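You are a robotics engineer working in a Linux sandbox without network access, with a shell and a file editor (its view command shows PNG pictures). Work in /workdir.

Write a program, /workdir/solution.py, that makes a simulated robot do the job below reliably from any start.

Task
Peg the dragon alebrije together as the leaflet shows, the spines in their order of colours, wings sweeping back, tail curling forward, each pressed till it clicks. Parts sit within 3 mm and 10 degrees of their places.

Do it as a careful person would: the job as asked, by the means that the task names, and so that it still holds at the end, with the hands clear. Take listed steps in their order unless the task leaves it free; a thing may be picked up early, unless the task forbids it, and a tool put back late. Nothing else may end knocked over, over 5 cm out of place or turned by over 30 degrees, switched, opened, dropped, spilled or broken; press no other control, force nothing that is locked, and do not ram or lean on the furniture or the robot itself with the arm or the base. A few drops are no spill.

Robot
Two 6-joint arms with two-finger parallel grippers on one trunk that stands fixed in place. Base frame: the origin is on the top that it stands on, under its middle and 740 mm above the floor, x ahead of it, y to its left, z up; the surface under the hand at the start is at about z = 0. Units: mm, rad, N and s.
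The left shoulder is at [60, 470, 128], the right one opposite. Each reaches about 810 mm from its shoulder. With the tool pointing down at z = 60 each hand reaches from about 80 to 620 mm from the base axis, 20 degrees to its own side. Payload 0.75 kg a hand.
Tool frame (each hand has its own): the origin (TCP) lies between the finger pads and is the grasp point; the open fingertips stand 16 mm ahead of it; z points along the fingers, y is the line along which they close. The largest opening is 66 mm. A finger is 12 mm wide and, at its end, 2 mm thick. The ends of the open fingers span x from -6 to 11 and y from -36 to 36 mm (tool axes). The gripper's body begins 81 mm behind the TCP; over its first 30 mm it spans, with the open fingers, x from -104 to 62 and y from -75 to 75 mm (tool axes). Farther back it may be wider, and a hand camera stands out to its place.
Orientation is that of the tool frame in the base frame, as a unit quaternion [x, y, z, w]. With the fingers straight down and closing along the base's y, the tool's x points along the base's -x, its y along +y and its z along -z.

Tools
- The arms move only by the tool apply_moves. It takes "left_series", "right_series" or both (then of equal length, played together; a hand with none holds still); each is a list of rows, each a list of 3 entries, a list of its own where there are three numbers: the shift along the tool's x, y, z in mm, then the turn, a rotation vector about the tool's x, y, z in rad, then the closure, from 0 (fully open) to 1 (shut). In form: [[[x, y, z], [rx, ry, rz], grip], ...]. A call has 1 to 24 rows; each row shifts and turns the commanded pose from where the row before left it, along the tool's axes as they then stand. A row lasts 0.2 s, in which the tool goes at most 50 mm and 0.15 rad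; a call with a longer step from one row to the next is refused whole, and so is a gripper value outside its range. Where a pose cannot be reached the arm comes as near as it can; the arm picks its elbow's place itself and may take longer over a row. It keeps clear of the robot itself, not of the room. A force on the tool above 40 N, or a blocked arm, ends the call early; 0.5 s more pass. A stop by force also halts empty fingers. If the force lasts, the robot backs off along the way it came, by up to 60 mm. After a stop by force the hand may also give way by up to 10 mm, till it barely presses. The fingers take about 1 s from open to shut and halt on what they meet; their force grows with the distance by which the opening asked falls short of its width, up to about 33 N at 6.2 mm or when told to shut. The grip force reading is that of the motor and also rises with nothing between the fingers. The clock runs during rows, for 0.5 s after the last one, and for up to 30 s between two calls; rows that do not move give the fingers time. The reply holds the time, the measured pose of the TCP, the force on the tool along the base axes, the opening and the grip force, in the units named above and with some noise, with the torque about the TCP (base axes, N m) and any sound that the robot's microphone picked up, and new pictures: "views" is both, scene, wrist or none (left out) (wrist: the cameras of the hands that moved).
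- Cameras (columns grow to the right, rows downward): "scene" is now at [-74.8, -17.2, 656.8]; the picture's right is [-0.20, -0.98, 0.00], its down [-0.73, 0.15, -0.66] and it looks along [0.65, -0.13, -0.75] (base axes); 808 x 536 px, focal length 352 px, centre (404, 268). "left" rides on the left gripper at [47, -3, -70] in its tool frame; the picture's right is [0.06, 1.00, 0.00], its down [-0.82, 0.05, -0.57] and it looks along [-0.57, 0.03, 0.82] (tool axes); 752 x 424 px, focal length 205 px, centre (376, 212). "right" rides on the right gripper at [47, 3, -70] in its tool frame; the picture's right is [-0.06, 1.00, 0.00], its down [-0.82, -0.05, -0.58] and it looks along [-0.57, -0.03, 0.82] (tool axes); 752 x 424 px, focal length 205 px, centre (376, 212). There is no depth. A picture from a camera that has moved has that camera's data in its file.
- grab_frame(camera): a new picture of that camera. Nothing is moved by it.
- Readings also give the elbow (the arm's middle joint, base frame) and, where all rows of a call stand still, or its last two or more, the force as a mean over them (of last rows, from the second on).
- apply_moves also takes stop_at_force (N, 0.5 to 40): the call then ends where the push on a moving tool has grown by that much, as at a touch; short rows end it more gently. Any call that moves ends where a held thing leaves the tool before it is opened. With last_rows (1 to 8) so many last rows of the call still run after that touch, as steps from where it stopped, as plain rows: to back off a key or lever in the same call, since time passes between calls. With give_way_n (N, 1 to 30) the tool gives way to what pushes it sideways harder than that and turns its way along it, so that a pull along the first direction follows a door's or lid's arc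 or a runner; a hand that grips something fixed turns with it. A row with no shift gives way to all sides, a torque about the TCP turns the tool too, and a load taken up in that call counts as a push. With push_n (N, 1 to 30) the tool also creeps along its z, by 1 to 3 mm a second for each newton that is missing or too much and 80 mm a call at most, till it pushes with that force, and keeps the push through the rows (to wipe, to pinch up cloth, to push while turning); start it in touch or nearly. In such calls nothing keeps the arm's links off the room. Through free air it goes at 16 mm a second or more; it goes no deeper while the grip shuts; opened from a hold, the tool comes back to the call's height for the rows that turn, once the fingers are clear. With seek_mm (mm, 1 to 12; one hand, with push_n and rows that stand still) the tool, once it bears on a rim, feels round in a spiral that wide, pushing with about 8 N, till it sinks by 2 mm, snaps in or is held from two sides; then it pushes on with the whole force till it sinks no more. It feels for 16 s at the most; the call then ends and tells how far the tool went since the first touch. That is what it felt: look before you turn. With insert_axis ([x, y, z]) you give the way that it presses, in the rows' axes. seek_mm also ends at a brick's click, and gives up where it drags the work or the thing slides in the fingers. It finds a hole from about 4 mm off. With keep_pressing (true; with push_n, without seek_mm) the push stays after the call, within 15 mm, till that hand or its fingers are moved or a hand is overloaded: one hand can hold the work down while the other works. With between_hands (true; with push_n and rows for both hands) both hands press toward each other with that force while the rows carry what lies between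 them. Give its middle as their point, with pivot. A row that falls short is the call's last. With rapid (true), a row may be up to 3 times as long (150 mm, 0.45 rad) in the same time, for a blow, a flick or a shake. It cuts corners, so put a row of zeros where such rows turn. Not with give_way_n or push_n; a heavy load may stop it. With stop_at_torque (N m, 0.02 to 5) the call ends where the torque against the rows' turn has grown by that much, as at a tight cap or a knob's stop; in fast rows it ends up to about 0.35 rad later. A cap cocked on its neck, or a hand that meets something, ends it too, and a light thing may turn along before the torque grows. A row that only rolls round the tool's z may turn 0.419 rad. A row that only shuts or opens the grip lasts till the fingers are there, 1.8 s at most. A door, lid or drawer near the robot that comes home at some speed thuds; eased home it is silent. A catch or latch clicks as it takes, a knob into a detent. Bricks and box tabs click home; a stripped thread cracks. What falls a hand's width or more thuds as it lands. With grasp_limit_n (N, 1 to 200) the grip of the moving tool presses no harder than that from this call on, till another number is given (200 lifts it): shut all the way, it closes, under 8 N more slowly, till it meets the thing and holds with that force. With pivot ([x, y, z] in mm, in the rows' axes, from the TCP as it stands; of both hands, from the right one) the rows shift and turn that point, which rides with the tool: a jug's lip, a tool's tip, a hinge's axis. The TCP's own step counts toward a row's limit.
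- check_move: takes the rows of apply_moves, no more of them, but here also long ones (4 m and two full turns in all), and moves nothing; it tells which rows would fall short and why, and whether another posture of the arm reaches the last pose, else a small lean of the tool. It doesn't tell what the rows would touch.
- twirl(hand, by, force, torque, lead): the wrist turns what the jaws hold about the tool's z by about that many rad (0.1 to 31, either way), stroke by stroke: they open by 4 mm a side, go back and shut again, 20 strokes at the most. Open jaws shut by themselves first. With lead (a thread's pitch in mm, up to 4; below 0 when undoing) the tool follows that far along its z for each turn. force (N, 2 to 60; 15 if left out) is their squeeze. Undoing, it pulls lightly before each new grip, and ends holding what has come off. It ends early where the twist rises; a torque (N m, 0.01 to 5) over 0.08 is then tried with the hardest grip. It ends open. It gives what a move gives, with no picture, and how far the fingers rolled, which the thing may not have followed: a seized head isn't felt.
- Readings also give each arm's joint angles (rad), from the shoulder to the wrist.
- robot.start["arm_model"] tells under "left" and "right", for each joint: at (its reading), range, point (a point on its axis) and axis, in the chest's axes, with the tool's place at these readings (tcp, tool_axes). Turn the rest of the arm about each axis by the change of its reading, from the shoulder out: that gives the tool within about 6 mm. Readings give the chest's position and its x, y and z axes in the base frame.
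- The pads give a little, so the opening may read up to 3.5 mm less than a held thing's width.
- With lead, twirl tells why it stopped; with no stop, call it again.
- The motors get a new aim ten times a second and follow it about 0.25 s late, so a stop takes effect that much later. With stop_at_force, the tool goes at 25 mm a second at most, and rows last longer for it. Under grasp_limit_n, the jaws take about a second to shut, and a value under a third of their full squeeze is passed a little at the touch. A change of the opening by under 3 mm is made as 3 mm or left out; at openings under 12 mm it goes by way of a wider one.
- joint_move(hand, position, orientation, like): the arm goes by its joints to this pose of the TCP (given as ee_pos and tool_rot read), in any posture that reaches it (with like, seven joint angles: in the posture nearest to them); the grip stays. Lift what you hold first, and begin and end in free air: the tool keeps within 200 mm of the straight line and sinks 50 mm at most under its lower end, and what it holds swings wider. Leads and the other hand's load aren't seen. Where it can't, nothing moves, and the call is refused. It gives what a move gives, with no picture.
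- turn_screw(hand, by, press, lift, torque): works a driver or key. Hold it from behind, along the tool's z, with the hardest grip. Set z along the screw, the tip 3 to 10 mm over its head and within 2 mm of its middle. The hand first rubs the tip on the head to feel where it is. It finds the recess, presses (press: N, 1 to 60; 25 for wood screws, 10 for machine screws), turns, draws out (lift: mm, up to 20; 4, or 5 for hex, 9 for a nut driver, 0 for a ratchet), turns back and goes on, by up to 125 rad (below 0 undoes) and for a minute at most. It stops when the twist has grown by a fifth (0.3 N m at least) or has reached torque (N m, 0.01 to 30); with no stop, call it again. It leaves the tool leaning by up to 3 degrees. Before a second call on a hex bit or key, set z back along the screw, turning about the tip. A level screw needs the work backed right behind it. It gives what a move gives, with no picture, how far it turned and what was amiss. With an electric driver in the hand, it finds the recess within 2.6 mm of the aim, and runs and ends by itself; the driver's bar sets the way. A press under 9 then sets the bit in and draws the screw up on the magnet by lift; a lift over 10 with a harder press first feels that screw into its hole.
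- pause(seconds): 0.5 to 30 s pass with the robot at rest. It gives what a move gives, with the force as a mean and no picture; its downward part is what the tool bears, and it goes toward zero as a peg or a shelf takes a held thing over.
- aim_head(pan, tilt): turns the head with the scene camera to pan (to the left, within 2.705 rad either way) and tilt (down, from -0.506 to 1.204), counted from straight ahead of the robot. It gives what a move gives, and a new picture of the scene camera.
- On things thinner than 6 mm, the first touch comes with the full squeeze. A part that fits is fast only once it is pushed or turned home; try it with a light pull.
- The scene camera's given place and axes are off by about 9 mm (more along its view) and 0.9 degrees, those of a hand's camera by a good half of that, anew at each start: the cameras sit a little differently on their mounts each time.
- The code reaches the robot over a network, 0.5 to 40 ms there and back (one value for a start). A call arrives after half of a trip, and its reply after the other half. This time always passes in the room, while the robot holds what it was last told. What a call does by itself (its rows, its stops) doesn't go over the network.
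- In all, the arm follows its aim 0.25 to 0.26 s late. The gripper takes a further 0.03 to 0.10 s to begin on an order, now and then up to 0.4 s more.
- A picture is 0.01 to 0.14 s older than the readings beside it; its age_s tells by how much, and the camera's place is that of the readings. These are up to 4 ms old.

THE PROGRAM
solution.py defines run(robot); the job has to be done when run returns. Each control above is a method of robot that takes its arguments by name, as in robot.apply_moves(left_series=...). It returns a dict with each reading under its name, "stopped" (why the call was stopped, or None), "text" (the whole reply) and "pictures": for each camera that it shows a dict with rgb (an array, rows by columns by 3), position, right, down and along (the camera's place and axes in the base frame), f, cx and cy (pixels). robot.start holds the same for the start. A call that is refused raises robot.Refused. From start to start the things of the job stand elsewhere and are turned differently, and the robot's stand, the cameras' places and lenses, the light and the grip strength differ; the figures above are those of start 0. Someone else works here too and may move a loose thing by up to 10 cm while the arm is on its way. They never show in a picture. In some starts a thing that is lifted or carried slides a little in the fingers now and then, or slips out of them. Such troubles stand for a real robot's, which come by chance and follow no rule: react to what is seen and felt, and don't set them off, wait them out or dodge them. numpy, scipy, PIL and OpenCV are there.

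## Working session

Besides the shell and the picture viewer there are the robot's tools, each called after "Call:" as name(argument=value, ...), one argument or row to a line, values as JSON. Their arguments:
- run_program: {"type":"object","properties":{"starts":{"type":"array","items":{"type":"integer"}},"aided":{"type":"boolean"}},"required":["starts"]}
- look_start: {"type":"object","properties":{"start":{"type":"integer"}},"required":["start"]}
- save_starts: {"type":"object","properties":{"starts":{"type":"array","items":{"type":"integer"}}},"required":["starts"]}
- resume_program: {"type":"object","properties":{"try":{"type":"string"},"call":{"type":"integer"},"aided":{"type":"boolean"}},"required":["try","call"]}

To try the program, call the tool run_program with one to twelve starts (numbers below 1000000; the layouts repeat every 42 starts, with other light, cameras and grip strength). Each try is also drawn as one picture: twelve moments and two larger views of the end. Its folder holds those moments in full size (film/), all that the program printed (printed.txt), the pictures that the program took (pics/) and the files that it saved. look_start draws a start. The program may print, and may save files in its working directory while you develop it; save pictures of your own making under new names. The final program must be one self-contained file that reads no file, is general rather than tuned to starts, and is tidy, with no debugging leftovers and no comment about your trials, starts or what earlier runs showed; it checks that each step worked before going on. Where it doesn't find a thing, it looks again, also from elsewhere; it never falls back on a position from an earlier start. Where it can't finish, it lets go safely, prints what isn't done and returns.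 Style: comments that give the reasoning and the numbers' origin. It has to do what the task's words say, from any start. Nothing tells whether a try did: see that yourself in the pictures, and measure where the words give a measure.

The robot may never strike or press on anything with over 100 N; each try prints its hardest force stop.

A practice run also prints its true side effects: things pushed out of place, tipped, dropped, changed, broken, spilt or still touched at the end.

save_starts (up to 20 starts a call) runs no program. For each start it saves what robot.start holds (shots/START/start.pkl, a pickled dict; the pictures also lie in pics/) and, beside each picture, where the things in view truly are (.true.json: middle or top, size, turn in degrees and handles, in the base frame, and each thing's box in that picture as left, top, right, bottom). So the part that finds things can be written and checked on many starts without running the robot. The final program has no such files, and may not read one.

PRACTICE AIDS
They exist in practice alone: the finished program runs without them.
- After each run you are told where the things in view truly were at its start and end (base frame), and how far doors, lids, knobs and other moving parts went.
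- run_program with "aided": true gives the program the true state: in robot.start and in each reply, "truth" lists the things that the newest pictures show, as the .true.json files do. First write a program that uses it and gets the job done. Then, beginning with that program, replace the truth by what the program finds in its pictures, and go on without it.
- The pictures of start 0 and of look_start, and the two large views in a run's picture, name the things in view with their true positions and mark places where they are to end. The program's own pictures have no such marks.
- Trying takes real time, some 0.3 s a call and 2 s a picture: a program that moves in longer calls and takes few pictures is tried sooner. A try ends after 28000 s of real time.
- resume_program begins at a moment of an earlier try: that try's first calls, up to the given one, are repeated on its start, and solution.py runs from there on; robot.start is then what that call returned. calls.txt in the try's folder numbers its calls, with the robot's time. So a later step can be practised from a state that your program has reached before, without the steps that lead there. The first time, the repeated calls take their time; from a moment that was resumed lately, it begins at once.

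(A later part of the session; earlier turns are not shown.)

```bash
cd /workdir && cp tmp/solution_079.py solution.py; cat src/a_geom.py src/c_rig.py
```

```text
"""Pegs the dragon alebrije together in the leaflet's order: seven spines, horns, ears, tail, wings.

The head camera finds the dragon, the two drying boards and the leaflet. The arms' readings are
millimetres and degrees off, so every hand picture also feeds a filter that learns these errors.
Each part is drawn from its board, set into its slot by sight and feel, and pressed until the
microphone hears its click. Where a slot is out of reach, the dragon is first slid nearer.
"""
import cv2
import numpy as np
from scipy import ndimage
from scipy.optimize import linear_sum_assignment, minimize
from scipy.spatial.transform import Rotation

# ---------------------------------------------------------------------------
# Frames: 4 x 4 matrices, in mm and rad.
# ---------------------------------------------------------------------------


def frame(axes=np.eye(3), origin=(0, 0, 0)):
    T = np.eye(4)
    T[:3, :3], T[:3, 3] = axes, origin
    return T


def shift(x=0.0, y=0.0, z=0.0):
    return frame(origin=(x, y, z))


def turn(x=0.0, y=0.0, z=0.0):
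    return frame(Rotation.from_rotvec([x, y, z]).as_matrix())


def from6(v):
    return shift(*v[:3]) @ turn(*v[3:6])


def to6(T):
    return np.r_[T[:3, 3], Rotation.from_matrix(T[:3, :3]).as_rotvec()]


def inv(T):
    return frame(T[:3, :3].T, -T[:3, :3].T @ T[:3, 3])


def carry(T, points):
    return np.asarray(points, float) @ T[:3, :3].T + T[:3, 3]


def on_table(x, y, yaw):
    """Pose of a thing that stands on the table; for arrays, a stack of poses."""
    T = np.tile(np.eye(4), np.shape(yaw) + (1, 1))
    T[..., 0, 0] = T[..., 1, 1] = np.cos(yaw)
    T[..., 1, 0], T[..., 0, 1], T[..., 0, 3], T[..., 1, 3] = np.sin(yaw), -np.sin(yaw), x, y
    return T


def yaw_of(T):
    return np.arctan2(T[1, 0], T[0, 0])


def wrap(angle):
    return (angle + np.pi) % (2 * np.pi) - np.pi


def jacobian(function, x, step=1e-4):
    base = function(x)
    return base, np.array([function(x + step * e) - base for e in np.eye(len(x))]).T / step


DOWN = frame(np.diag([-1.0, 1.0, -1.0]))  # fingers down, hand camera on the -x side

# ---------------------------------------------------------------------------
# The arms, and what is learnt about their errors
# ---------------------------------------------------------------------------


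class Trouble(Exception):
    """A step did not go as planned; the job looks round and takes it up again."""


class Refusal(Trouble):
    """The robot has refused a call; nothing has moved."""


class Rattle(Trouble):
    """A call has ended because something came loose from the fingers."""


class Arm:
    """One arm. Its "read" poses are those of the motors; "true" ones are corrected by the cameras."""

    def __init__(self, rig, name, first):
        start = rig.robot.start
        model = start["arm_model"][name]
        points = np.array(model["point"], float)
        self.rig, self.name = rig, name
        self.side = 1 if name == "left" else -1
        self.errors = slice(first, first + 15)  # in the filter: 6 joint offsets, the foot's tilt, the camera's mount and lens
        self.shoulder = points[1] + start["chest position"]
        self.upper, self.fore = np.linalg.norm(points[3] - points[1]), np.linalg.norm(points[5] - points[3])
        self.hand = np.linalg.norm(model["tcp"] - points[5])
        upper = points[3] - points[1]
        self.crank = np.arctan2(upper @ np.cross(model["axis"][1], [0, 0, 1]), upper[2]) - model["at"][1]
        self.take(start)
        self.command, self.grip, self.lags = self.read, 0.0, []
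        self.mount = inv(self.read) @ camera_pose(start["pictures"][name])
        self.fingers = inv(self.mount)  # in the camera's frame

    def take(self, reply):
        axes = Rotation.from_quat(reply[self.name + "_tool_rot"]).as_matrix()
        self.read = frame(axes, reply[self.name + "_ee_pos"])
        self.opening, self.angles = reply[self.name + "_grip_width"], list(reply[self.name + "_joint angles"])
        self.force = np.array(reply.get(self.name + "_mean force", reply[self.name + "_force"]), float)

    def forward(self, q):
        T = shift(*self.shoulder) @ turn(z=q[0]) @ turn(y=q[1] + self.crank) @ shift(z=self.upper)
        T = T @ turn(y=q[2] - self.crank) @ shift(z=self.fore)
        return T @ turn(z=q[3]) @ turn(y=q[4]) @ turn(z=q[5]) @ shift(z=self.hand)

    def joints(self, T):
        """Elbow-up joint angles for a pose or a stack of them; beyond reach, those of the stretched arm."""
        x, y, z = np.moveaxis(T[..., :3, 3] - self.hand * T[..., :3, 2] - self.shoulder, -1, 0)
        bend = (x * x + y * y + z * z - self.upper ** 2 - self.fore ** 2) / (2 * self.upper * self.fore)
        azimuth, bend = np.arctan2(y, x), np.arccos(np.clip(bend, -1, 1))
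        lean = np.arctan2(np.hypot(x, y), z) - np.arctan2(self.fore * np.sin(bend), self.upper + self.fore * np.cos(bend))
        # The rows of the tool's axes, turned back through the waist and then through the forearm's slope.
        u, v, w = np.moveaxis(T[..., :3, :3], (-2, -1), (0, 1))
        u, v = np.cos(azimuth) * u + np.sin(azimuth) * v, np.cos(azimuth) * v - np.sin(azimuth) * u
        u, w = np.cos(lean + bend) * u - np.sin(lean + bend) * w, np.cos(lean + bend) * w + np.sin(lean + bend) * u
        return np.array([azimuth, lean - self.crank, bend + self.crank, np.arctan2(v[2], u[2]),
                         np.arccos(np.clip(w[2], -1, 1)), np.arctan2(w[1], -w[0])])

    def slack(self, T):
        """Least room (rad) to a joint's limit, the stretched elbow or the straight wrist."""
        q = (self.joints(T).T - self.rig.state[self.errors][:6]).T
        return np.min([q[1] + 1.8, 1.22 - q[1], q[2] - 0.4, 3.1 - q[2], 2.0 - abs(q[3]),
                       q[4] - 0.15, 2.199 - q[4], 3.05 - abs(q[5])], axis=0)

    def camera(self, read=None, state=None):
        read = self.read if read is None else read
        error = (self.rig.state if state is None else state)[self.errors]
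        q, foot = self.joints(read), shift(*self.shoulder) @ turn(*error[6:8]) @ shift(*-self.shoulder)
        return foot @ self.forward(q + error[:6]) @ inv(self.forward(q)) @ read @ self.mount @ from6(error[8:14])

    def tool(self, read=None):
        return self.camera(read) @ self.fingers

    def reading_for(self, target):
        read = target
        for _ in range(3):
            read = read @ inv(self.tool(read)) @ target
        return read

    def view(self, picture):
        return View(picture, self.camera(), self.zoom)

    def own_view(self, picture):
        """The picture as a view in the tool frame."""
        return View(picture, inv(self.fingers), self.zoom)

    @property
    def zoom(self):
        return 1 + self.rig.state[self.errors][-1]

    def links(self, T):
        """Shoulder, elbow and wrist."""
        azimuth, lean = self.joints(T)[:2] + [0, self.crank]
        up = np.array([np.cos(azimuth) * np.sin(lean), np.sin(azimuth) * np.sin(lean), np.cos(lean)])
        return np.array([self.shoulder, self.shoulder + self.upper * up, carry(T, [0, 0, -self.hand])])

    def path(self, start, goals, stride=30.0, swing=0.13):
        """Poses along straight lines through the goals; the wrist turns the way that its joints allow."""
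        poses = []
        for goal in goals:
            q0, q1, way = self.joints(start), self.joints(goal), goal[:3, 3] - start[:3, 3]
            direct = to6(inv(start) @ goal)
            by_joints = max(np.linalg.norm(direct[3:]), abs(q1[5] - q0[5])) > 0.6

            def between(share):
                turned = self.forward(q0 + share * (q1 - q0)) if by_joints and share < 1 else start @ from6(share * direct)
                return frame(turned[:3, :3], start[:3, 3] + share * way)

            probe = [between(s) for s in np.linspace(0, 1, 7)]
            turning = 6 * max(np.linalg.norm(to6(inv(a) @ b)[3:]) for a, b in zip(probe, probe[1:]))
            count = int(np.ceil(max(np.linalg.norm(way) / stride, turning / swing) - 0.01))
            poses += [between(k / count) for k in range(1, count + 1)]
            start = goal
        return poses

    def rows(self, goals, stride=30.0, swing=0.13):
        rows, here = [], self.command
        for pose in self.path(here, goals, stride, swing):
            wrist = carry(pose, [0, 0, -self.hand]) - self.shoulder
            beyond = max(1 - (self.upper + self.fore - 4) / np.linalg.norm(wrist), 0)  # the elbow stays a little bent
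            step = to6(inv(here) @ shift(*-beyond * wrist) @ pose)
            step[:3] = step[:3].round(1)  # as the robot rounds them
            rows.append([step[:3].tolist(), step[3:].tolist(), self.grip])
            here = here @ from6(step)
        return rows

    def still(self, count):
        return [[[0, 0, 0], [0, 0, 0], self.grip] for _ in range(count)]

    def play(self, rows, look=False, **options):
        """Send rows, 24 to a call."""
        for k in range(0, len(rows), 24):
            views = "wrist" if look and k + 24 >= len(rows) else "none"
            reply = self.rig.call("apply_moves", views=views, **{self.name + "_series": rows[k:k + 24]}, **options)
            for row in rows[k:k + 24]:
                self.command = self.command @ from6(row[0] + row[1])
            self.heed(reply)
            if "out of reach" in reply["text"]:
                self.by_joints(self.read)  # rows count from the command, which is no longer known
                raise Trouble(f"the {self.name} arm fell short")
        return reply

    def heed(self, reply):
        """After a stop, the robot's command is where the tool is."""
        if reply["stopped"]:
            self.command = self.read
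            kind = Rattle if "left the tool" in reply["stopped"] else Trouble
            raise kind(f"the {self.name} arm was stopped ({reply['stopped']})")

    def move(self, *targets, stride=30.0, rest=1, **options):
        return self.play(self.rows([self.reading_for(t) for t in targets], stride) + self.still(rest), **options)

    def shove(self, commands):
        """Go slowly through poses. A thing that rattles in the half-open fingers ends a call; then go on from there."""
        poses = self.path(self.command, commands, 8, 0.05)
        while poses:
            try:
                return self.play(self.rows(poses, 12, 0.1) + self.still(1))
            except Rattle:
                poses = poses[np.argmin([np.linalg.norm((T - self.read)[:2, 3]) for T in poses]) + 1:]

    def jump(self, command):
        """A short move, by the joints: that repeats to 0.2 mm, while rows scatter by a millimetre."""
        try:
            self.by_joints(command)
        except Refusal:  # close to the arm's own foot, only rows are taken
            dbg('REFUSED', command[:3, 3])
            self.play(self.rows([command]) + self.still(1))

    def by_joints(self, command):
        command = frame(command[:3, :3], command[:3, 3].round())  # the robot takes whole millimetres
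        reply = self.rig.call("joint_move", hand=self.name, position=command[:3, 3].tolist(), like=self.angles,
                              orientation=Rotation.from_matrix(command[:3, :3]).as_quat().round(4).tolist())
        self.command = command
        self.heed(reply)

    def lag(self):
        return wrap(self.joints(self.command) - self.joints(self.read))

    def lower(self, command):
        """Come down on a pose from above and from one side, so that friction leaves the same lag each time."""
        out = command[:2, 3] - self.shoulder[:2]
        self.jump(shift(*3 * np.array([out[1], -out[0]]) / np.linalg.norm(out), 16) @ command)
        self.jump(command)

    def hover(self, target, point, within):
        """Bring the tool to a true pose, with its given point (tool frame) less than so many mm off sideways."""
        # Friction leaves the tool up to a centimetre high or low, much as it did at the last hover near here.
        read, goal = self.reading_for(target), carry(target, point)
        log = []  # dbg(
        q = self.joints(read)
        lag = next((lag for place, lag in self.lags[::-1] if np.linalg.norm(place - goal) < 60), self.lag())
        command, touches = self.forward(q + lag) @ inv(self.forward(q)) @ read, 0
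        for attempt in range(7):
            self.lower(command)
            error, tilt = goal - carry(self.tool(), point), to6(target @ inv(self.tool()))[3:]
            log.append(error.round(1).tolist())  # dbg(
            touches += self.force[2] > 13  # friction alone reads about 5 N
            if np.linalg.norm(error) > 14 or np.linalg.norm(tilt) > 0.09 or touches > 2:
                raise Trouble(f"something is in the {self.name} hand's way")
            if attempt < 2 and np.linalg.norm(tilt) > 0.012:
                command = frame(turn(*tilt)[:3, :3] @ command[:3, :3],
                                self.command[:3, 3] + target[:3, 3] - self.tool()[:3, 3])
            elif np.linalg.norm(error[:2]) < within + 0.05 * attempt and -2.2 < error[2] < 1.5:
                break
            else:
                command = shift(*error) @ (self.command if attempt < 3 else command)
        self.lags.append((goal, self.lag()))
        dbg('  hover', log, np.degrees(tilt))

    def rise(self, height, **options):
        """Straight up after a descent: shoulder, elbow and wrist first turn back through their friction."""
        q = self.joints(self.command)
        self.jump(shift(z=4) @ self.forward(q + [0, -0.015, -0.018, 0, 0.008, 0]) @ inv(self.forward(q)) @ self.command)
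        self.jump(shift(z=14) @ self.command)
        return self.play(self.rows([self.towards(self.command, height - 18)], 20) + self.still(1), **options)

    def towards(self, T, height):
        """The pose so much higher, or as high as the arm reaches straight above it."""
        return next((shift(z=z) @ T for z in np.arange(height, 0, -5) if self.slack(shift(z=z) @ T) > 0), T)

    def open_to(self, width, **options):
        self.grip = float(np.clip(1 - width / 66, 0, 1))
        try:
            return self.play(self.still(2), **options)
        except Rattle:
            return self.play(self.still(2), **options)

    def look(self):
        return self.play(self.still(1), look=True)["pictures"][self.name]


class Rig:
    """The robot, with a Kalman filter over its errors and the places of the things on the table."""
    THINGS = {"dragon": slice(30, 33), "left board": slice(33, 36), "right board": slice(36, 39)}

    def __init__(self, robot):
        self.robot, self.clicked = robot, False
        self.left, self.right = self.arms = Arm(self, "left", 0), Arm(self, "right", 15)
        self.reset()

    def reset(self):
        self.state = np.zeros(39)
        # The stated errors: a few degrees over the joints, half a degree and some mm in a camera's mount.
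        arm = [0.015, 0.015, 0.015, 0.03, 0.03, 0.04] + [0.007] * 2 + [7] * 3 + [0.006] * 3 + [0.008]
        self.covariance = np.diag(np.array(arm * 2 + [30, 30, 0.2] * 3, float) ** 2)

    def call(self, name, **arguments):
        try:
            reply = getattr(self.robot, name)(**arguments)
        except self.robot.Refused as refusal:
            raise Refusal(f"the robot refused a move ({refusal})") from None
        self.clicked |= "snap" in reply["text"]
        for arm in self.arms:
            if arm.name + "_ee_pos" in reply:
                arm.take(reply)
        return reply

    def place(self, thing):
        return on_table(*self.state[self.THINGS[thing]])

    def forget(self, thing, T=None):
        """Treat a thing as moved, to T if that is given."""
        part = self.THINGS[thing]
        if T is not None:
            self.state[part] = T[0, 3], T[1, 3], yaw_of(T)
        self.covariance[part, :] = self.covariance[:, part] = 0
        self.covariance[part, part] = np.diag([30.0, 30.0, 0.2]) ** 2

    def touch(self, thing):
        """A thing that was touched may have slid by a few millimetres."""
        part = self.THINGS[thing]
        self.covariance[part, part] += np.diag([2.0, 2.0, 0.015]) ** 2

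    def update(self, eye, thing, seen, evidence):
        """Take in a thing's pose as seen in the frame of a camera.

        Returns False where it fits no flat place on the table, as when the thing is tilted.
        """
        part, zoom, size = self.THINGS[thing], eye.zoom, len(self.state)

        def misfit(x):
            change = to6(inv(eye.camera(state=x) @ from6(x[size:]) @ seen) @ on_table(*x[part]))
            return evidence @ np.r_[change, (1 + x[eye.errors][-1]) / zoom - 1, 1]

        # A single camera pose scatters by about 0.3 mm and 0.1 degrees round the model.
        scatter = np.diag([0.35] * 3 + [0.002] * 3) ** 2
        for moved in (False, True):
            if moved:
                self.forget(thing, eye.camera() @ seen)
            x = self.state
            for _ in range(2):
                r, J = jacobian(misfit, np.r_[x, np.zeros(6)])
                H = J[:, :size]
                r = r + H @ (self.state - x)
                S = H @ self.covariance @ H.T + J[:, size:] @ scatter @ J[:, size:].T + np.eye(7)
                gain = self.covariance @ H.T @ np.linalg.inv(S)
                x = self.state - gain @ r
            if r @ np.linalg.solve(S, r) < 27:  # chi-square of 7 values, passed once in 3000
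                self.state, self.covariance = x, self.covariance - gain @ S @ gain.T
                return True
        return False

    def spread(self, eye, thing):
        """Standard deviations of a thing's expected pose before a camera, allowing for a small push."""
        part, T = self.THINGS[thing], inv(eye.camera()) @ self.place(thing)
        _, J = jacobian(lambda x: to6(inv(eye.camera(state=x) @ T) @ on_table(*x[part])), self.state)
        return np.sqrt(np.diag(J @ self.covariance @ J.T) + np.array([8, 8, 0.7, 0.004, 0.004, 0.05]) ** 2)
```

```bash
cd /workdir && cat src/b_vision.py src/b2_survey.py
```

```text
# ---------------------------------------------------------------------------
# Pictures
# ---------------------------------------------------------------------------


class View:
    """A picture with the pinhole camera that took it (x right, y down, z ahead)."""

    def __init__(self, picture, pose, zoom=1.0):
        self.rgb = np.asarray(picture["rgb"], np.float32)[..., :3]
        self.pose = pose
        self.f = picture["f"] * zoom
        self.centre = np.array([picture["cx"], picture["cy"]]) - 0.5  # to pixel indices

    def project(self, points, T=np.eye(4)):
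        p = carry(inv(self.pose) @ T, points)
        return self.f * p[..., :2] / np.maximum(p[..., 2:], 1.0) + self.centre

    def holds(self, uv, margin=2):
        size = np.array(self.rgb.shape[1::-1])
        return np.all((uv >= margin) & (uv < size - 1 - margin), axis=-1)

    def sample(self, uv, image=None):
        flat = np.asarray(uv, np.float32).reshape(-1, uv.shape[-2], 2)
        image = self.rgb if image is None else image
        out = cv2.remap(image, flat, None, cv2.INTER_LINEAR, borderMode=cv2.BORDER_REPLICATE)
        return out.reshape(uv.shape[:-1] + image.shape[2:])


def camera_pose(picture):
    axes = np.array([picture["right"], picture["down"], picture["along"]], float).T
    return frame(Rotation.from_matrix(axes).as_matrix(), picture["position"])


def fit_pose(view, T, spread, points, uv, normals=None, noise=0.3, start=None):
    """Pose that brings model points onto their pixels, or onto the edges through them.

    T with its spread (6 standard deviations, in its own axes) is what is expected. Returns the
    pose, each point's miss in px, and the picture's evidence: a 7 x 8 matrix E such that
    |E @ (change of pose, relative change of focal length, 1)| is the misfit in standard deviations.
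    """
    def miss(pose, zoom=0.0):
        d = (view.project(points, pose) - view.centre) * (1 + zoom) + view.centre - uv
        return d if normals is None else np.sum(d * normals, axis=1, keepdims=True)

    pose = T if start is None else start
    prior = np.diag(1 / np.asarray(spread, float) ** 2)
    noise *= max(1.0, len(points) / 40) ** 0.5  # close neighbours share their errors
    for scale in (4, 2.5, 1.5, 1, 0.7, 0.7, None):  # a Cauchy weight (px) that narrows as the fit closes in
        r, J = jacobian(lambda v: miss(pose @ from6(v), v[6]).ravel(), np.zeros(7))
        size = np.linalg.norm(r.reshape(len(points), -1), axis=1)
        weight = np.repeat(1 / (noise * np.hypot(1, size / (scale or 0.7))), len(r) // len(points))
        r, J = weight * r, weight[:, None] * J
        if scale is None:
            return pose, size, np.linalg.qr(np.vstack([np.c_[J, r], np.zeros((8, 8))]), mode="r")[:7]
        J = J[:, :6]
        pose = pose @ from6(-np.linalg.solve(J.T @ J + prior, J.T @ r + prior @ to6(inv(T) @ pose)))


def trace_edge(view, T, a, b, inside, reach, strength):
    """Follow the straight model edge a-b in the picture, at most reach px from its expected place.

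    strength(inner colours, outer colours) rates a step from 0 to 1. The line with the best sum
    wins, so wood grain and parts standing in front of the edge do not mislead. Returns the
    model points, their pixels, the edge's normals and the mean rating along the line.
    """
    points = np.linspace(a, b, 60)
    uv = view.project(points, T)
    keep = view.holds(uv, 4) & (carry(inv(view.pose) @ T, points)[:, 2] > 15)
    length = np.linalg.norm(uv[keep][-1] - uv[keep][0]) if keep.sum() > 5 else 0
    if length < 6:
        return np.zeros((0, 3)), np.zeros((0, 2)), np.zeros((0, 2)), 0.0
    stride = max(1, int(2 * keep.sum() / length))
    points, uv = points[keep][::stride], uv[keep][::stride]
    along = (uv[-1] - uv[0]) / np.linalg.norm(uv[-1] - uv[0])
    normal = np.array([-along[1], along[0]])
    normal *= np.sign(normal @ (uv[0] - view.project(np.array(inside, float), T)))
    steps = np.arange(-2 * int(reach) - 8, 2 * int(reach) + 9)  # half pixels
    colours = view.sample(uv[:, None] + 0.5 * steps[:, None] * normal)
    smooth = ndimage.uniform_filter1d(colours, 3, axis=1)
    rating = strength(smooth[:, :-8], smooth[:, 8:])[:, 4:-4]
    rating = rating * (0.8 + 0.2 * np.tanh(np.abs(smooth[:, 7:-9] - smooth[:, 9:-7]).sum(2) / 60))
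    share = (uv - uv[0]) @ along / ((uv[-1] - uv[0]) @ along)
    ends = np.arange(rating.shape[1])
    pairs = np.array([(i, j) for i in ends for j in ends if abs(i - j) <= 4 + 0.25 * length])
    lines = np.rint(pairs[:, :1] * (1 - share) + pairs[:, 1:] * share).astype(int)
    rows = np.arange(len(uv))
    line = lines[np.argmax(rating[rows, lines].sum(1))]
    # The step lies where the colour is half way from the inner to the outer one.
    window = colours[rows[:, None], line[:, None] + 8 + np.arange(-5, 6)]
    inner, outer = window[:, :2].mean(1), window[:, -2:].mean(1)
    span = outer - inner
    mix = np.einsum("nkc,nc->nk", window - inner[:, None], span) / (np.sum(span ** 2, 1)[:, None] + 1e-6)
    offset = 0.5 * (steps[line + 8] + np.sum(0.5 - np.clip(mix[:, 1:-1], 0, 1), axis=1))
    good = rating[rows, line] > 0.35
    return (points[good], (uv + offset[:, None] * normal)[good], np.tile(normal, (good.sum(), 1)),
            rating[rows, line].mean())


def brightness_step(inner, outer):
    return np.log((inner.sum(-1) + 20) / (outer.sum(-1) + 20))


# Outline of a finger in the tool frame, y counted outward from its gripping face: the tip's
# two inner corners, the end of the far edge, the tip's outer corner, the end of the outer edge.
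# Triangulated from hand pictures; it agrees with the stated 12 mm width and 2 mm tip.
FINGER = np.array([[7.1, 0, 15.8], [-2.6, 0, 16], [-11.8, 0, -40], [7.1, 1.7, 15.8], [14, 7.9, -10]])
FINGER_EDGES = ((3, 4, 0.06, 0.9), (0, 1, 0.2, 0.8), (1, 2, 0.05, 0.85))


def finger_edges(opening):
    for side in (-1, 1):
        corners = (FINGER + [0, opening / 2 - 0.5, 0]) * [1, side, 1]
        for i, j, first, last in FINGER_EDGES:
            a, d = corners[i], corners[j] - corners[i]
            yield a + first * d, a + last * d, corners.mean(0)


def darker_inside(inner, outer):
    return np.clip(-brightness_step(inner, outer) / 0.6, 0, 1) * (inner.max(-1) < 110)


def rate_fingers(view, T, edges, shifts, width):
    """For each shift of the tool pose T, how much darker it is so many px inside the edges than outside."""
    soft, rating = cv2.GaussianBlur(view.rgb, (0, 0), 0.375 * width), 0
    for a, b, inside in edges:
        p, q, c = view.project(np.array([a, b, inside]), T)
        normal = np.array([p[1] - q[1], q[0] - p[0]]) / np.linalg.norm(q - p)
        normal *= width * np.sign(normal @ (p - c))
        uv = view.project(np.linspace(a, b, 5) + shifts[:, None], T)
        rating += darker_inside(view.sample(uv - normal, soft), view.sample(uv + normal, soft)).mean(1)
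    return rating


def other_hand(view, T, opening):
    """Pose of the other hand, expected at T, from the V that its near finger shows. The hands disagree by some 5 mm."""
    half = (FINGER[[4, 3]] + [0, opening / 2, 0]) * [1, np.sign(carry(inv(T), view.pose[:3, 3])[1]), 1]
    corners = np.r_[half, [4.5, 0, 0] + half[::-1] * [-1, 1, 1]]
    edges = [(0.9 * a + 0.1 * b, 0.1 * a + 0.9 * b, corners.mean(0)) for a, b in zip(corners, corners[1:])]
    shifts = np.insert(lattice(*[np.arange(-10, 10.1, 0.5)] * 2), 1, 0, axis=1)
    rating = rate_fingers(view, T, edges, shifts, 1.5)
    dbg('  finger', rating.max(), shifts[rating > rating.max() - 0.2].mean(0), shifts[rating > rating.max() - 0.2].std(0))
    return T @ shift(*shifts[rating > rating.max() - 0.2].mean(0)) if rating.max() > 1.8 else T


def find_fingers(shots):
    """Pose of the fingers in the tool frame that the camera data name, from (view, opening) pairs.

    The camera's stated place is off by up to about a centimetre, far more than a slot forgives.
    """
    axis = np.arange(-21, 21.1, 1.5)
    tries = np.stack(np.meshgrid(axis, axis, axis), -1).reshape(-1, 3)
    # Several backgrounds are needed, since a dark one hides the fingers.
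    rating = sum(rate_fingers(view, np.eye(4), finger_edges(opening), tries, 4) for view, opening in shots)
    T = shift(*tries[np.argmax(rating)])
    for reach in (8, 3):
        found = [trace_edge(v, T, a, b, c, reach, darker_inside) for v, w in shots for a, b, c in finger_edges(w)]
        found = [f if f[3] > 0.55 else (f[0][:0], f[1][:0], f[2][:0], 0) for f in found]
        clear = np.array([f[3] > 0 for f in found]).reshape(len(shots), -1)
        if not clear.any(0).all():  # each of the six edges has to show in some picture
            return None
        points, uv, normals = (np.concatenate([f[k] for f in found]) for k in range(3))
        T, miss, _ = fit_pose(shots[-1][0], np.eye(4), [6, 6, 6, 0.004, 0.004, 0.004], points, uv, normals, 0.4, T)
    return T if np.mean(miss < 1) > 0.7 else None


# ---------------------------------------------------------------------------
# The drying boards
# ---------------------------------------------------------------------------

BOARD = np.array([[-100, -60, 18], [100, -60, 18], [100, 60, 18], [-100, 60, 18]], float)


def yellowness(rgb):
    """About 0.045 higher on the pale boards than on the oak top, whatever the light and shade."""
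    return np.log(rgb + 8) @ np.array([-0.62, 1.0, -0.38], np.float32)


def wooden(rgb):
    """Whether colours are those of wood, as against the black fingers, the paint and the wall."""
    red, green, blue = np.moveaxis(rgb, -1, 0)
    return (red > np.maximum(green, 60)) & (green > 1.1 * blue) & (blue > 0.35 * red)


def find_holes(view, surround):
    """Centres of small black blobs in a plain ring; surround is a map that is light on that ring."""
    grey, colourful = view.rgb.mean(2), np.ptp(view.rgb, axis=2)
    light = cv2.dilate(cv2.GaussianBlur(surround, (0, 0), 0.8), np.ones((15, 15), np.uint8))
    dark = (grey < 0.5 * light) & (colourful < 0.3 * light) & (light > 70)
    _, labels, boxes, _ = cv2.connectedComponentsWithStats(dark.astype(np.uint8), connectivity=4)
    square, centres = np.ones((3, 3), np.uint8), []
    for label, (x, y, w, h, area) in enumerate(boxes):
        if label == 0 or not 8 <= area <= 1500 or not view.holds(np.array([[x, y], [x + w, y + h]]), 4).all():
            continue
        box = np.s_[y - 4:y + h + 4, x - 4:x + w + 4]
        blob = (labels[box] == label).astype(np.uint8)
        grown = cv2.dilate(blob, square)
        ring = cv2.dilate(grown, square) > grown
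        level = np.median(light[box][blob > 0])
        if np.mean(surround[box][ring] > 0.68 * level) < 0.8 or np.percentile(grey[box][blob > 0], 25) > 0.35 * level:
            continue
        rim, black = np.median(grey[box][ring]), np.percentile(grey[box][blob > 0], 40)
        weight = np.maximum(np.clip((rim - grey[box]) / (rim - black), 0, 1) * grown, cv2.erode(blob, square))
        centres.append(np.array(ndimage.center_of_mass(weight))[::-1] + [x - 4, y - 4])
    return np.array(centres).reshape(-1, 2)


def fit_board(view, T, spread, reach, sockets):
    """Pose of a board from the four edges of its top and its empty sockets, or None where too little is seen."""
    holes = find_holes(view, view.rgb.mean(2))
    inner = np.stack(np.meshgrid(np.linspace(-85, 85, 12), np.linspace(-48, 48, 8), [18]), -1).reshape(-1, 3)
    pose = T
    for reach in (reach, max(3, reach / 3), 3):
        uv = view.project(inner, pose)
        top = view.sample(uv)
        top = top[view.holds(uv) & wooden(top)]  # fingers and parts may hide most of it
        if len(top) < 8:
            return None
        wood, level = np.median(yellowness(top)), np.median(top.sum(1))
        eye = carry(inv(pose), view.pose[:3, 3])
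        found = []
        for a, b in zip(BOARD, np.roll(BOARD, -1, axis=0)):
            side_shows = (eye - a)[:2] @ (a + b)[:2] > 4 * np.linalg.norm((a + b)[:2])

            def strength(inner, outer):
                lighter = np.clip(brightness_step(inner, outer) / 0.2, -0.5, 1)
                paler = np.clip((yellowness(inner) - yellowness(outer)) / 0.035, -0.5, 1)
                # Where the side shows, its lower edge makes a second step, but from a darker tone.
                tone = inner.sum(2) / (inner.sum(2).max(1, keepdims=True) + 1)
                rating = lighter * tone if side_shows else 0.6 * paler + 0.4 * lighter
                limit = np.where(inner[..., 0] > 240, 0.09, 0.035)  # overexposure shifts the colour
                plain = (np.abs(yellowness(inner) - wood) < limit) & (np.abs(yellowness(outer) - wood) < 0.11)
                return rating * plain * (brightness_step(inner, outer) < 1.3) * (inner.sum(2) > 0.4 * level)

            found.append(trace_edge(view, pose, a, b, (0, 0, 18), reach, strength))
        found = [f for f in found if f[3] > 0.15 and len(f[0]) > 6]
        for socket in sockets:  # each counts as much as a short edge, in both directions
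            distance = np.linalg.norm(holes - view.project(np.array([*socket, 18.0]), pose), axis=1)
            if np.any(distance < reach):
                found.append((np.tile([*socket, 18.0], (16, 1)), np.tile(holes[distance.argmin()], (16, 1)),
                              np.tile(np.eye(2), (8, 1))))
        if len(found) < 2:
            return None
        points, uv, normals = (np.concatenate([f[k] for f in found]) for k in range(3))
        pose, miss, evidence = fit_pose(view, T, spread, points, uv, normals, 0.4, pose)
    close = points[miss < 1]
    long_edges, ends = np.sum(np.abs(close[:, 1]) > 59.9), np.sum(np.abs(close[:, 0]) > 99.9)
    on_sockets = len(close) - long_edges - ends
    enough = long_edges + on_sockets / 2 > 15 and ends + on_sockets > 8 and long_edges + ends > 15
    return (pose, evidence) if enough and len(close) > 0.7 * len(points) else None


def stands_out(view, T):
    """How much paler the wood is just inside a board's outline at pose T than just outside it."""
    points = lattice(range(-112, 113, 2), range(-72, 73, 2))
    beyond = np.maximum(np.abs(points[:, 0]) - 100, np.abs(points[:, 1]) - 60)
    uv = view.project(np.c_[points, np.full(len(points), 18)], T)
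    colours = view.sample(uv)
    wood = view.holds(uv) & wooden(colours)
    inside, outside = (yellowness(colours[wood & band]) for band in ((beyond < -3) & (beyond > -12), beyond > 3))
    return np.median(inside) - np.median(outside) if min(len(inside), len(outside)) > 30 else 0.0


# ---------------------------------------------------------------------------
# The dragon's body: origin on the table under its middle, x toward the tail.
# All figures are triangulated from hand pictures and scaled to its 321 x 124 mm.
# ---------------------------------------------------------------------------

SLOTS = np.array([[-38 + 24.5 * k, 0, z] for k, z in enumerate([84.6, 87.2, 87.8, 87.7, 86.8, 85.0, 82.4])]
                 + [[-122, -13.5, 118.9], [-122, 13.5, 118.9], [-86, -20, 122.4], [-86, 20, 122.4],
                    [140, 0, 77.7], [-13.5, -29, 83.7], [-13.5, 29, 83.7]])
# Cross sections: x, half width, height of the ridge. The neck lies between -69 and -58.
SECTIONS = np.array([
    [-160, 12, 104.3], [-143, 21, 111.7], [-122, 29, 119.6], [-90, 33, 124.2], [-76, 32, 122.8],
    [-69, 28, 120.9], [-58, 24, 81.8], [-38, 34, 85.0], [-12, 41, 87.5], [25, 43.5, 88.0],
    [60, 41, 86.9], [90, 36, 84.6], [120, 29, 81.0], [145, 20, 76.9], [158, 13, 72.7]])


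def upper_side(x, y):
    """Points of the dragon's upper side, and whether they lie on its well-measured middle part."""
    width, ridge = (np.interp(x, SECTIONS[:, 0], SECTIONS[:, k]) for k in (1, 2))
    u = np.minimum(np.abs(y) / width, 1)
    z = ridge - width * (np.where(x < -63, 0.05, 0.11) * u ** 2 + 0.3 * u ** 6)
    return np.stack([x, y, z], -1), (u < 0.86) & (np.abs(x) < 157) & ((x < -70) | (x > -56))


def fit_slots(view, T, spread):
    """Pose of the bare dragon from the pattern of its slots, or None."""
    seen = find_holes(view, view.rgb.min(2))  # the slots have cream rings
    if len(seen) < 8:
        return None

    def pair(uv, limit):
        distance = np.linalg.norm(uv[:, None] - seen, axis=2)
        near = distance.min(1) < limit
        return near, seen[distance.argmin(1)[near]]

    tries = [T @ on_table(x, y, a) for x in range(-32, 33, 4) for y in range(-32, 33, 4)
             for a in np.radians(range(-12, 13, 3))]
    uv = np.array([view.project(SLOTS, t) for t in tries])
    rating = np.exp(-(np.linalg.norm(uv[:, :, None] - seen, axis=3).min(2) / 7) ** 2).sum(1)
    best = None
    for index in np.argsort(-rating)[:8]:
        pose = tries[index]
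        for limit in (11, 7, 4):
            near, pixels = pair(view.project(SLOTS, pose), limit)
            if near.sum() < 6:
                break
            pose, miss, evidence = fit_pose(view, T, spread, SLOTS[near], pixels, None, 0.15, pose)
        else:
            count = np.sum(miss < 1)
            if count >= 9 and (best is None or count > best[0]):
                best = count, pose, evidence
    return best and best[1:]


class Paint:
    """The dragon's painted pattern as seen from above, learnt while its slots are still empty.

    Later pictures show few free slots; the pattern still gives the whole pose.
    """
    CELL = 0.7  # mm, about what a pixel of a hand camera covers at work

    def __init__(self):
        self.points, self.valid = upper_side(*self.grid(0))
        self.colour = np.zeros(self.points.shape, np.float32)
        self.weight = np.zeros(self.valid.shape, np.float32)

    def grid(self, border):
        return np.meshgrid(self.CELL * np.arange(-230 - border, 231 + border),
                           self.CELL * np.arange(-60 - border, 61 + border))

    def learn(self, view, T):
        uv = view.project(self.points, T)
        ray = carry(inv(T), view.pose[:3, 3]) - self.points
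        steep = np.clip(ray[..., 2] / np.linalg.norm(ray, axis=2), 0, 1)
        black = cv2.morphologyEx((view.rgb.max(2) < 85).astype(np.uint8), cv2.MORPH_OPEN, np.ones((5, 5)))
        _, labels, boxes, _ = cv2.connectedComponentsWithStats(black)
        fingers = cv2.dilate(black * (boxes[labels, 4] > 2000).astype(np.uint8), np.ones((9, 9)))
        weight = view.holds(uv) * (view.sample(uv, fingers) == 0) * steep ** 10 * (steep > 0.6)
        self.colour += view.sample(uv) * weight[..., None]
        self.weight += weight

    def match(self, view, T, reach):
        """Patches of the pattern, and the pixels where they show within reach mm of pose T."""
        half, border = 10, int(reach / self.CELL) + 1
        pattern = self.colour / (self.weight[..., None] + 1e-9)
        x, y = self.grid(border)
        # The step down at the neck would tear the picture apart, so head and back are unrolled separately.
        unrolled = []
        for low, high in ((-157, -70), (-56, 157)):
            surface = upper_side(np.clip(x, low, high), y)[0]
            surface[..., 0] = x
            uv = view.project(surface, T)
            unrolled.append((uv, view.sample(uv), view.holds(uv, 14)))
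        usable = ndimage.uniform_filter((self.valid & (self.weight > 1e-3)).astype(float), 2 * half + 1) > 0.9
        points, pixels = [], []
        for i in range(half, usable.shape[0] - half, 9):
            for j in range(half, usable.shape[1] - half, 9):
                uv, image, shown = unrolled[int(self.points[i, j, 0] > -63)]
                patch = pattern[i - half:i + half + 1, j - half:j + half + 1]
                if not usable[i, j] or not shown[i + border, j + border] or patch.std((0, 1)).max() < 25:
                    continue
                size = half + 2 * border + 1
                score = cv2.matchTemplate(image[i - half:i + size, j - half:j + size], patch, cv2.TM_CCOEFF_NORMED)
                r, c = np.unravel_index(np.argmax(score), score.shape)
                if score[r, c] < 0.8 or not (0 < r < 2 * border and 0 < c < 2 * border):
                    continue
                peak = [k + 0.5 * (s[0] - s[2]) / (s[0] - 2 * s[1] + s[2] - 1e-9)
                        for k, s in ((i + r, score[r - 1:r + 2, c]), (j + c, score[r, c - 1:c + 2]))]
                points.append(self.points[i, j])
                pixels.append([ndimage.map_coordinates(uv[..., k], np.array(peak)[:, None], order=1)[0] for k in (0, 1)])
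        return np.array(points).reshape(-1, 3), np.array(pixels).reshape(-1, 2)

    def fit(self, view, T, spread, reach):
        pose = T
        for reach in (reach, 4, 2):
            points, pixels = self.match(view, pose, reach)
            if len(points) < 10:
                return None
            if reach > 4:  # start from the shift that most patches agree on
                moved = pixels - view.project(points, pose)
                agree = np.linalg.norm(moved[:, None] - moved, axis=2) < 0.5 * reach
                chosen = agree[np.argmax(agree.sum(1))]
                points, pixels = points[chosen], pixels[chosen]
            pose, miss, evidence = fit_pose(view, T, spread, points, pixels, None, 0.4, pose)
        # The rings along the back all look alike, so only patches off that row vouch for the place.
        telling = (np.abs(points[:, 1]) > 11) | (np.abs(points[:, 0] - 36) > 88)
        return (pose, evidence) if np.mean(miss < 1.2) > 0.6 and np.sum(miss[telling] < 1.2) > 10 else None


# ---------------------------------------------------------------------------
# Finding things anywhere on the table, to about 2 cm
# ---------------------------------------------------------------------------

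OAK = np.array([150.0, 117.0, 78.0])  # the top's colour in plain light
HUES = {"red": 356, "orange": 21, "yellow": 45, "green": 118, "blue": 226, "purple": 280, "pink": 333}


def lattice(xs, ys):
    return np.stack(np.meshgrid(xs, ys), -1).reshape(-1, 2).astype(float)


def ramp(value, low, high):
    return np.clip((value - low) / (high - low), 0, 1)


class Cues:
    """Maps of a picture, each from 0 to 1, with the colour cast taken out by way of the table top."""

    def __init__(self, view):
        uv = view.project(np.pad(lattice(range(100, 520, 6), range(-520, 520, 6)), ((0, 0), (0, 1))))
        top = view.sample(uv)[view.holds(uv)]
        like_oak = (top[:, 0] > 1.1 * top[:, 1]) & (top[:, 1] > 1.15 * top[:, 2]) & (top[:, 2] > 0.35 * top[:, 0])
        rgb = view.rgb * np.float32(OAK / (np.median(top[like_oak], 0) if like_oak.sum() > 50 else OAK))
        self.hue, self.saturation, value = cv2.split(cv2.cvtColor(rgb / 255, cv2.COLOR_RGB2HSV))
        self.lit = lit = ramp(value, 0.22, 0.32)  # the arms are darker than that
        # Wood has a hue of 33 degrees and a saturation under 0.62.
        needed = np.where(self.hue_off(36) < 26, 0.68, 0.33)
        self.paint = lit * ramp(self.saturation - needed, -0.06, 0.06)
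        self.teal = self.paint * ramp(self.hue_off(184), 30, 18)
        self.paper = ramp(value, 0.45, 0.55) * ramp(self.saturation, 0.25, 0.17)
        self.wood = lit * (1 - self.paint) * ramp(self.saturation, 0.25, 0.33)
        pale = ramp(cv2.GaussianBlur(yellowness(rgb), (0, 0), 0.8) - yellowness(OAK), 0.008, 0.035)
        self.board = self.wood * pale + 0.5 * (1 - self.wood)  # what is not wood may hide either

    def hue_off(self, hue):
        return np.abs((self.hue - hue + 180) % 360 - 180)


def search(view, layers, around, within, swing, cell=4.0, plane=np.eye(4)):
    """Best place for a flat template, so many mm and rad from a pose, and its rating.

    Each layer is (cue map, height, points, weight): the mean of the cue at these points counts so much.
    """
    radius = int(max(np.linalg.norm(points, axis=1).max() for _, _, points, _ in layers) / cell) + 1
    steps = cell * np.arange(-int(within / cell) - radius, int(within / cell) + radius + 1)
    x, y = np.meshgrid(around[0, 3] + steps, around[1, 3] + steps)
    maps = []
    for cue, height, _, _ in layers:
        uv = view.project(np.stack([x, y, np.full_like(x, height)], -1), plane)
        maps.append(view.sample(uv, cv2.GaussianBlur(np.float32(cue), (0, 0), 0.8)) * view.holds(uv))
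    best = -np.inf, None
    for yaw in yaw_of(around) + np.arange(-swing, swing, 0.06):
        rating = 0
        for image, (_, _, points, weight) in zip(maps, layers):
            kernel = np.zeros((2 * radius + 1, 2 * radius + 1), np.float32)
            columns, rows = (np.rint(points @ turn(z=yaw)[:2, :2].T / cell).astype(int) + radius).T
            np.add.at(kernel, (rows, columns), weight / len(points))
            rating = rating + cv2.matchTemplate(image, kernel, cv2.TM_CCORR)
        i, j = np.unravel_index(np.argmax(rating), rating.shape)
        if rating[i, j] > best[0]:
            best = rating[i, j], on_table(x[0, j + radius], y[i + radius, 0], wrap(yaw))
    return best


def dragon_template(cues):
    points = lattice(range(-184, 185, 4), range(-72, 73, 4))
    x, y = points.T
    beyond = np.hypot(np.maximum(np.abs(y) - np.interp(x, *SECTIONS[:, :2].T), 0), np.maximum(np.abs(x) - 158, 0))
    head, inside, outside = x < -63, beyond == 0, (beyond > 10) & (beyond < 26)
    # Teal is the ground; the dots and the mounted parts are other paint close to it. The slots have cream rings.
    teal, paint = (cv2.morphologyEx(np.float32(cue), cv2.MORPH_CLOSE, np.ones((7, 7))) for cue in (cues.teal, cues.paint))
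    patches = cv2.morphologyEx(np.float32(cues.teal), cv2.MORPH_OPEN, np.ones((2, 2)))
    skin, cream = np.minimum(paint, cv2.dilate(patches, np.ones((15, 15)))), ramp(cues.saturation, 0.4, 0.25) * teal
    return [(skin, 100, points[head & inside], 0.35), (skin, 65, points[~head & inside], 0.65),
            (skin, 100, points[head & outside], -0.25), (skin, 65, points[~head & outside], -0.35),
            (cream, 120, SLOTS[7:11, :2], 0.15), (cream, 86, SLOTS[:7, :2], 0.15)]


def board_template(cues, standing):
    """The pale top and the paint of the parts that still stand on it, given as points of the board's frame."""
    points = lattice(range(-124, 125, 4), range(-84, 85, 4))
    beyond = np.maximum(np.abs(points[:, 0]) - 100, np.abs(points[:, 1]) - 60)
    layers = [(cues.board, 12, points[beyond < -2], 1.0), (cues.board, 12, points[beyond > 6], -1.0)]
    for height in np.unique(standing[:, 2]):
        level = standing[standing[:, 2] == height, :2]
        layers.append((cues.paint * (1 - cues.teal), height, level, 0.4 * len(level) / len(standing)))
    return layers


def leaflet_template(cues):
    """The sheet's foot, 420 mm long; the frame lies on its middle, with y away from the robot."""
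    beside = np.r_[lattice(range(-250, -221, 4), range(0, 40, 4)), lattice(range(222, 251, 4), range(0, 40, 4))]
    return [(cues.wood, 20, lattice(range(-204, 205, 4), range(-4, 30, 4)), -0.6),
            (cues.paper, 20, lattice(range(-204, 205, 4), range(-4, 30, 4)), 0.6),
            (cues.paper, 0, lattice(range(-204, 205, 4), range(-30, -4, 4)), -0.6), (cues.paper, 0, beside, -0.4)]
```

```bash
cd /workdir && for f in dev/r6.py dev/inj.py dev/x3.py dev/x4.py dev/mk.sh dev/dbg.py dev/show.sh dev/rg.sh; do echo "#### $f"; cat $f; done; ls runs | tail -30 | tr '\n' ' '
```

```text
#### dev/r6.py
def run(robot):
    import glob,re
    for f in glob.glob('/workdir/runs/067_*/dbg.txt'):
        folder=f.split('/')[-2]
        for n,t in re.findall(r'\[(\d+) (\d+)\] =====',open(f).read()):
            n,t=int(n),int(t)
            if abs(t-robot.start['time'])>3: continue
            try: d=_pk.load(open(f'/workdir/runs/{folder}/snap_{n}.pkl','rb'))
            except FileNotFoundError: continue
            if all(np.abs(d['arms'][i]['read'][:3,3]-robot.start[h+'_ee_pos']).max()<6 for i,h in enumerate(('left','right'))): break
        else: continue
        break
    else: print('no match');return
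    job=restore(robot,folder+'/',n)
    for a in job.rig.arms: a.take(robot.start)
    todo=[p for p in job.parts if p.state!='home'][:2]
    for p in todo: job.persist(p)
    job.get_clear()
    print(folder,[(p.name,p.state) for p in todo])
#### dev/inj.py

# fault injection: FAULTS = {part index: ('drop', share of the way to the dragon | xy, height) | ('swing', degrees, mm sunk)}
_insert=Job.insert;_grip=Job.grip;_DONE=set()
def _after(arm,part):
    arm.look()
    dbg('  after',arm.opening,[(t['name'],t['centre'],t['yaw'],t['tilt']) for t in _LOG[-1].get('truth',[]) if part.name in t['name'] and 'board' not in t['name']])
def _ins(self,part):
    k=self.parts.index(part)
    if k in FAULTS and k not in _DONE and FAULTS[k][0]=='drop':
        _DONE.add(k);arm=self.arm_for(part);kind,share,hz=FAULTS[k]
        if share:
            T=arm.tool();G=part.seated(self.rig.place('dragon'))
            P=T.copy();P[:2,3]=share if np.ndim(share) else P[:2,3]+share*(G-T)[:2,3];P[2,3]=hz
            self.travel(arm,P)
        dbg('INJECT',FAULTS[k])
        arm.open_to(25);arm.open_to(0);_after(arm,part)
    return _insert(self,part)
def _grp(self,part,grasp):
    import inspect
    hold=_grip(self,part,grasp);k=self.parts.index(part)
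    if k in FAULTS and k not in _DONE and FAULTS[k][0]=='swing' and inspect.stack()[1].function=='pick':
        _DONE.add(k);arm=self.arm_for(part);kind,deg,sunk=FAULTS[k]
        dbg('INJECT',FAULTS[k])
        arm.open_to(part.opening)
        arm.move(arm.tool()@hold.pose@inv(hold.moved([sunk,np.radians(deg)])),stride=10)
        arm.open_to(0);_after(arm,part)
    return hold
Job.insert=_ins;Job.grip=_grp
#### dev/x3.py
FAULTS={13:('drop',0,0)}
#### dev/x4.py
FAULTS={}
def _assemble(self):
    rng=np.random.default_rng(int(abs(self.rig.robot.start['left_ee_pos'][0]*10+self.rig.robot.start['right_ee_pos'][1]*1000)))
    def drop(): return ('drop',0,0) if rng.random()<0.6 else ('drop',float(round(rng.uniform(0.2,0.6),2)),220)
    def swing(): return ('swing',int(rng.integers(15,45)),int(rng.integers(3,12)))
    FAULTS.update({int(rng.integers(0,7)):drop(),int(rng.integers(7,11)):drop(),11:drop() if rng.random()<0.5 else swing(),int(rng.integers(12,14)):drop() if rng.random()<0.6 else swing()})
    self.prepare()
    for k,part in enumerate(self.parts):
        self.persist(part)
        if k in FAULTS: print('FAULT',k,FAULTS[k],part.state)
        if part.state!='home':
            try: self.let_go();self.get_clear()
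            except Trouble: pass
            part.state='gone'
Job.assemble=_assemble
#### dev/mk.sh
#!/bin/bash
# mk.sh [exp.py] : debug build
cd /workdir; cat src/a_geom.py src/b_vision.py src/b2_survey.py src/c_rig.py src/d_room.py src/e_job.py "$@" dev/dbg.py > solution.py; python3 -m py_compile solution.py
#### dev/dbg.py

# ---- development aids (not in the final file) ----
import pickle as _pk, traceback as _tb
np.set_printoptions(precision=2,suppress=True,linewidth=220)
_LOG=[];_TXT=open('dbg.txt','w');_ST={'t':0,'n':0}
def dbg(*a): print(f"[{_ST['n']} {_ST['t']:.0f}]",*a,file=_TXT,flush=True)
def d6(T): v=to6(T); v[3:]=np.degrees(v[3:]); return v
_call=Rig.call
def _logged(self,name,**kw):
    rep=_call(self,name,**kw);_ST['t']=rep.get('time',_ST['t']);_ST['n']+=name not in('grab_frame','check_move')
    d={k:v for k,v in rep.items() if k!='pictures'};d.update(call=name,n=_ST['n'],kw={k:v for k,v in kw.items() if 'series' not in k})
    d['pictures']={c:{**p,'rgb':cv2.imencode('.png',np.asarray(p['rgb']))[1]} for c,p in rep.get('pictures',{}).items()}
    d['cam']={a.name:a.camera() for a in self.arms};d['tool']={a.name:a.tool() for a in self.arms};d['zoom']={a.name:a.zoom for a in self.arms};d['state']=self.state.copy();d['cmd0']={a.name:a.command.copy() for a in self.arms};d['rows']={k:v for k,v in kw.items() if 'series' in k}
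    _LOG.append(d)
    extra=[l for l in rep['text'].split('\n') if not l.startswith(('time','left_','right_','left j','right j','chest','head','taken','stops so far','hardest','left joints','right joints'))]
    if extra or rep.get('stopped'): dbg('REPLY',rep.get('stopped'),extra)
    if d['pictures']: dbg('PIC',sum(len(e['pictures']) for e in _LOG)-1,*d['pictures'])
    _ST['rig']=self
    return rep
Rig.call=_logged
_run=run
def run(robot):
    try: _run(robot)
    except Exception: dbg(_tb.format_exc()); print(_tb.format_exc()[-600:])
    finally: _pk.dump(_LOG,open('log.pkl','wb'))
def snapshot(job,tag):
    r=job.rig.robot;job.rig.robot=None
    d={'job':{k:v for k,v in job.__dict__.items() if k not in('rig','left','right','parts','paint','overview','prepare','holder')}|{'holding':job.holder is not None},'rig':{k:v for k,v in job.rig.__dict__.items() if k not in('left','right','arms','robot')},
       'arms':[{k:v for k,v in a.__dict__.items() if k!='rig'} for a in job.rig.arms],'parts':[{k:v for k,v in p.__dict__.items() if k in('state','socket','arm')}|{'hold':p.hold and p.hold.__dict__} for p in job.parts]}
    job.rig.robot=r;_pk.dump(d,open(f'snap_{tag}.pkl','wb'))
    if job.paint is not None and not _ST.get('paint'): _pk.dump(job.paint.__dict__,open('paint.pkl','wb'));_ST['paint']=1
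def restore(robot,folder,n):
    import glob;folder=(glob.glob(f'/workdir/runs/{folder}') or glob.glob(f'/workdir/runs/{folder}*'))[0]
    d=_pk.load(open(f'{folder}/snap_{n}.pkl','rb'));st=robot.start
    class R0: start={**st,'pictures':_pk.load(open('/workdir/shots/0/start.pkl','rb'))['pictures']}
    job=Job(R0);job.rig.robot=robot;job.__dict__.update(d['job']);job.rig.__dict__.update(d['rig'])
    for a,x in zip(job.rig.arms,d['arms']): a.__dict__.update(x)
    for a,x in zip(job.parts,d['parts']):
        a.__dict__.update(x)
        if a.hold: h=Hold.__new__(Hold);h.__dict__.update(a.hold);a.hold=h
    job.holder=job.__dict__.get("holder") or (job.left if job.__dict__.get("holding") else None)
    job.paint=Paint();job.paint.__dict__.update(_pk.load(open(f'{folder}/paint.pkl','rb')));_ST['n']=n
    return job
_mount=Job.mount
def _m(self,part):
    snapshot(self,_ST['n']);return _mount(self,part)
Job.mount=_m

def truth_off(part,T):
    """error of the estimated box centre in the part's axes (est - true), and tilts"""
    r=np.r_[part.rim,[[0,0,-PEG]]];c=carry(T,(r.min(0)+r.max(0))/2)
    for d in _LOG[::-1][:8]:
        ts=[t for t in d.get('truth') or [] if part.name in t['name'] and 'board' not in t['name'] and np.linalg.norm(t['centre']-c)<60]
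        if ts:
            t=min(ts,key=lambda t:np.linalg.norm(t['centre']-c))
            return f"c{c.round()} off{((c-t['centre'])@T[:3,:3]).round(1)} tilt {np.degrees(np.arccos(T[2,2])):.0f}/{t['tilt']} yaw {np.degrees(yaw_of(T)):.0f}/{t['yaw']}"
    return f'c{c.round()} no truth'
#### dev/show.sh
#!/bin/bash
# show.sh RUNGLOB PATTERN [maxchars]
for f in /workdir/runs/$1*/dbg.txt; do echo "## $(basename $(dirname $f))"; grep -E "$2" $f | sed 's/  */ /g;s/\[ /[/g;s/ \]/]/g' | cut -c1-${4:-170}; done | head -c ${3:-5000}
#### dev/rg.sh
#!/bin/bash
# rg.sh RUN n0 n1 [pattern] [chars] [width]
awk -F'[][ ]' -v a=$2 -v b=$3 '$2>=a && $2<=b' /workdir/runs/$1/dbg.txt | grep -E "${4:-.}" | sed 's/  */ /g;s/\[ /[/g;s/ \]/]/g' | cut -c1-${6:-170} | head -c ${5:-4000}
067_start1049 068_start1049 069_start1048 070_start1042 071_start1048 072_start1048 073_start1048 074_start1048 075_start1048 076_start1048 077_start1048 078_start1011 078_start1012 078_start1013 078_start1014 079_start1051 079_start1052 079_start1053 079_start1054 079_start1055 079_start1056 079_start1057 079_start1058 079_start1059 079_start1060 079_start1061 079_start1062 080_start1051 081_start1051 082_start1051 
```

```bash
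cd /workdir && grep -n aim_head runs/079_start1055/calls.txt | tr '\n' ';'; ls runs/079_start1055/pics/*.png | sed 's/.*\///' | tail -42 | tr '\n' ' '
```

```text
3:3 7.6 s aim_head;24:24 81.1 s aim_head;600:600 884.1 s aim_head;444_right.png 454_right.png 456_right.png 459_right.png 462_right.png 465_right.png 467_right.png 493_right.png 495_right.png 498_right.png 501_right.png 503_right.png 505_right.png 533_left.png 545_left.png 548_right.png 559_right.png 563_right.png 565_right.png 568_right.png 572_right.png 574_right.png 576_right.png 596_right.png 598_right.png 603_right.png 607_right.png 609_right.png 611_right.png 640_right.png 642_right.png 645_right.png 649_right.png 651_scene.png 652_left.png 654_right.png 657_left.png 663_left.png 691_left.png 693_right.png 697_right.png 699_right.png 
```

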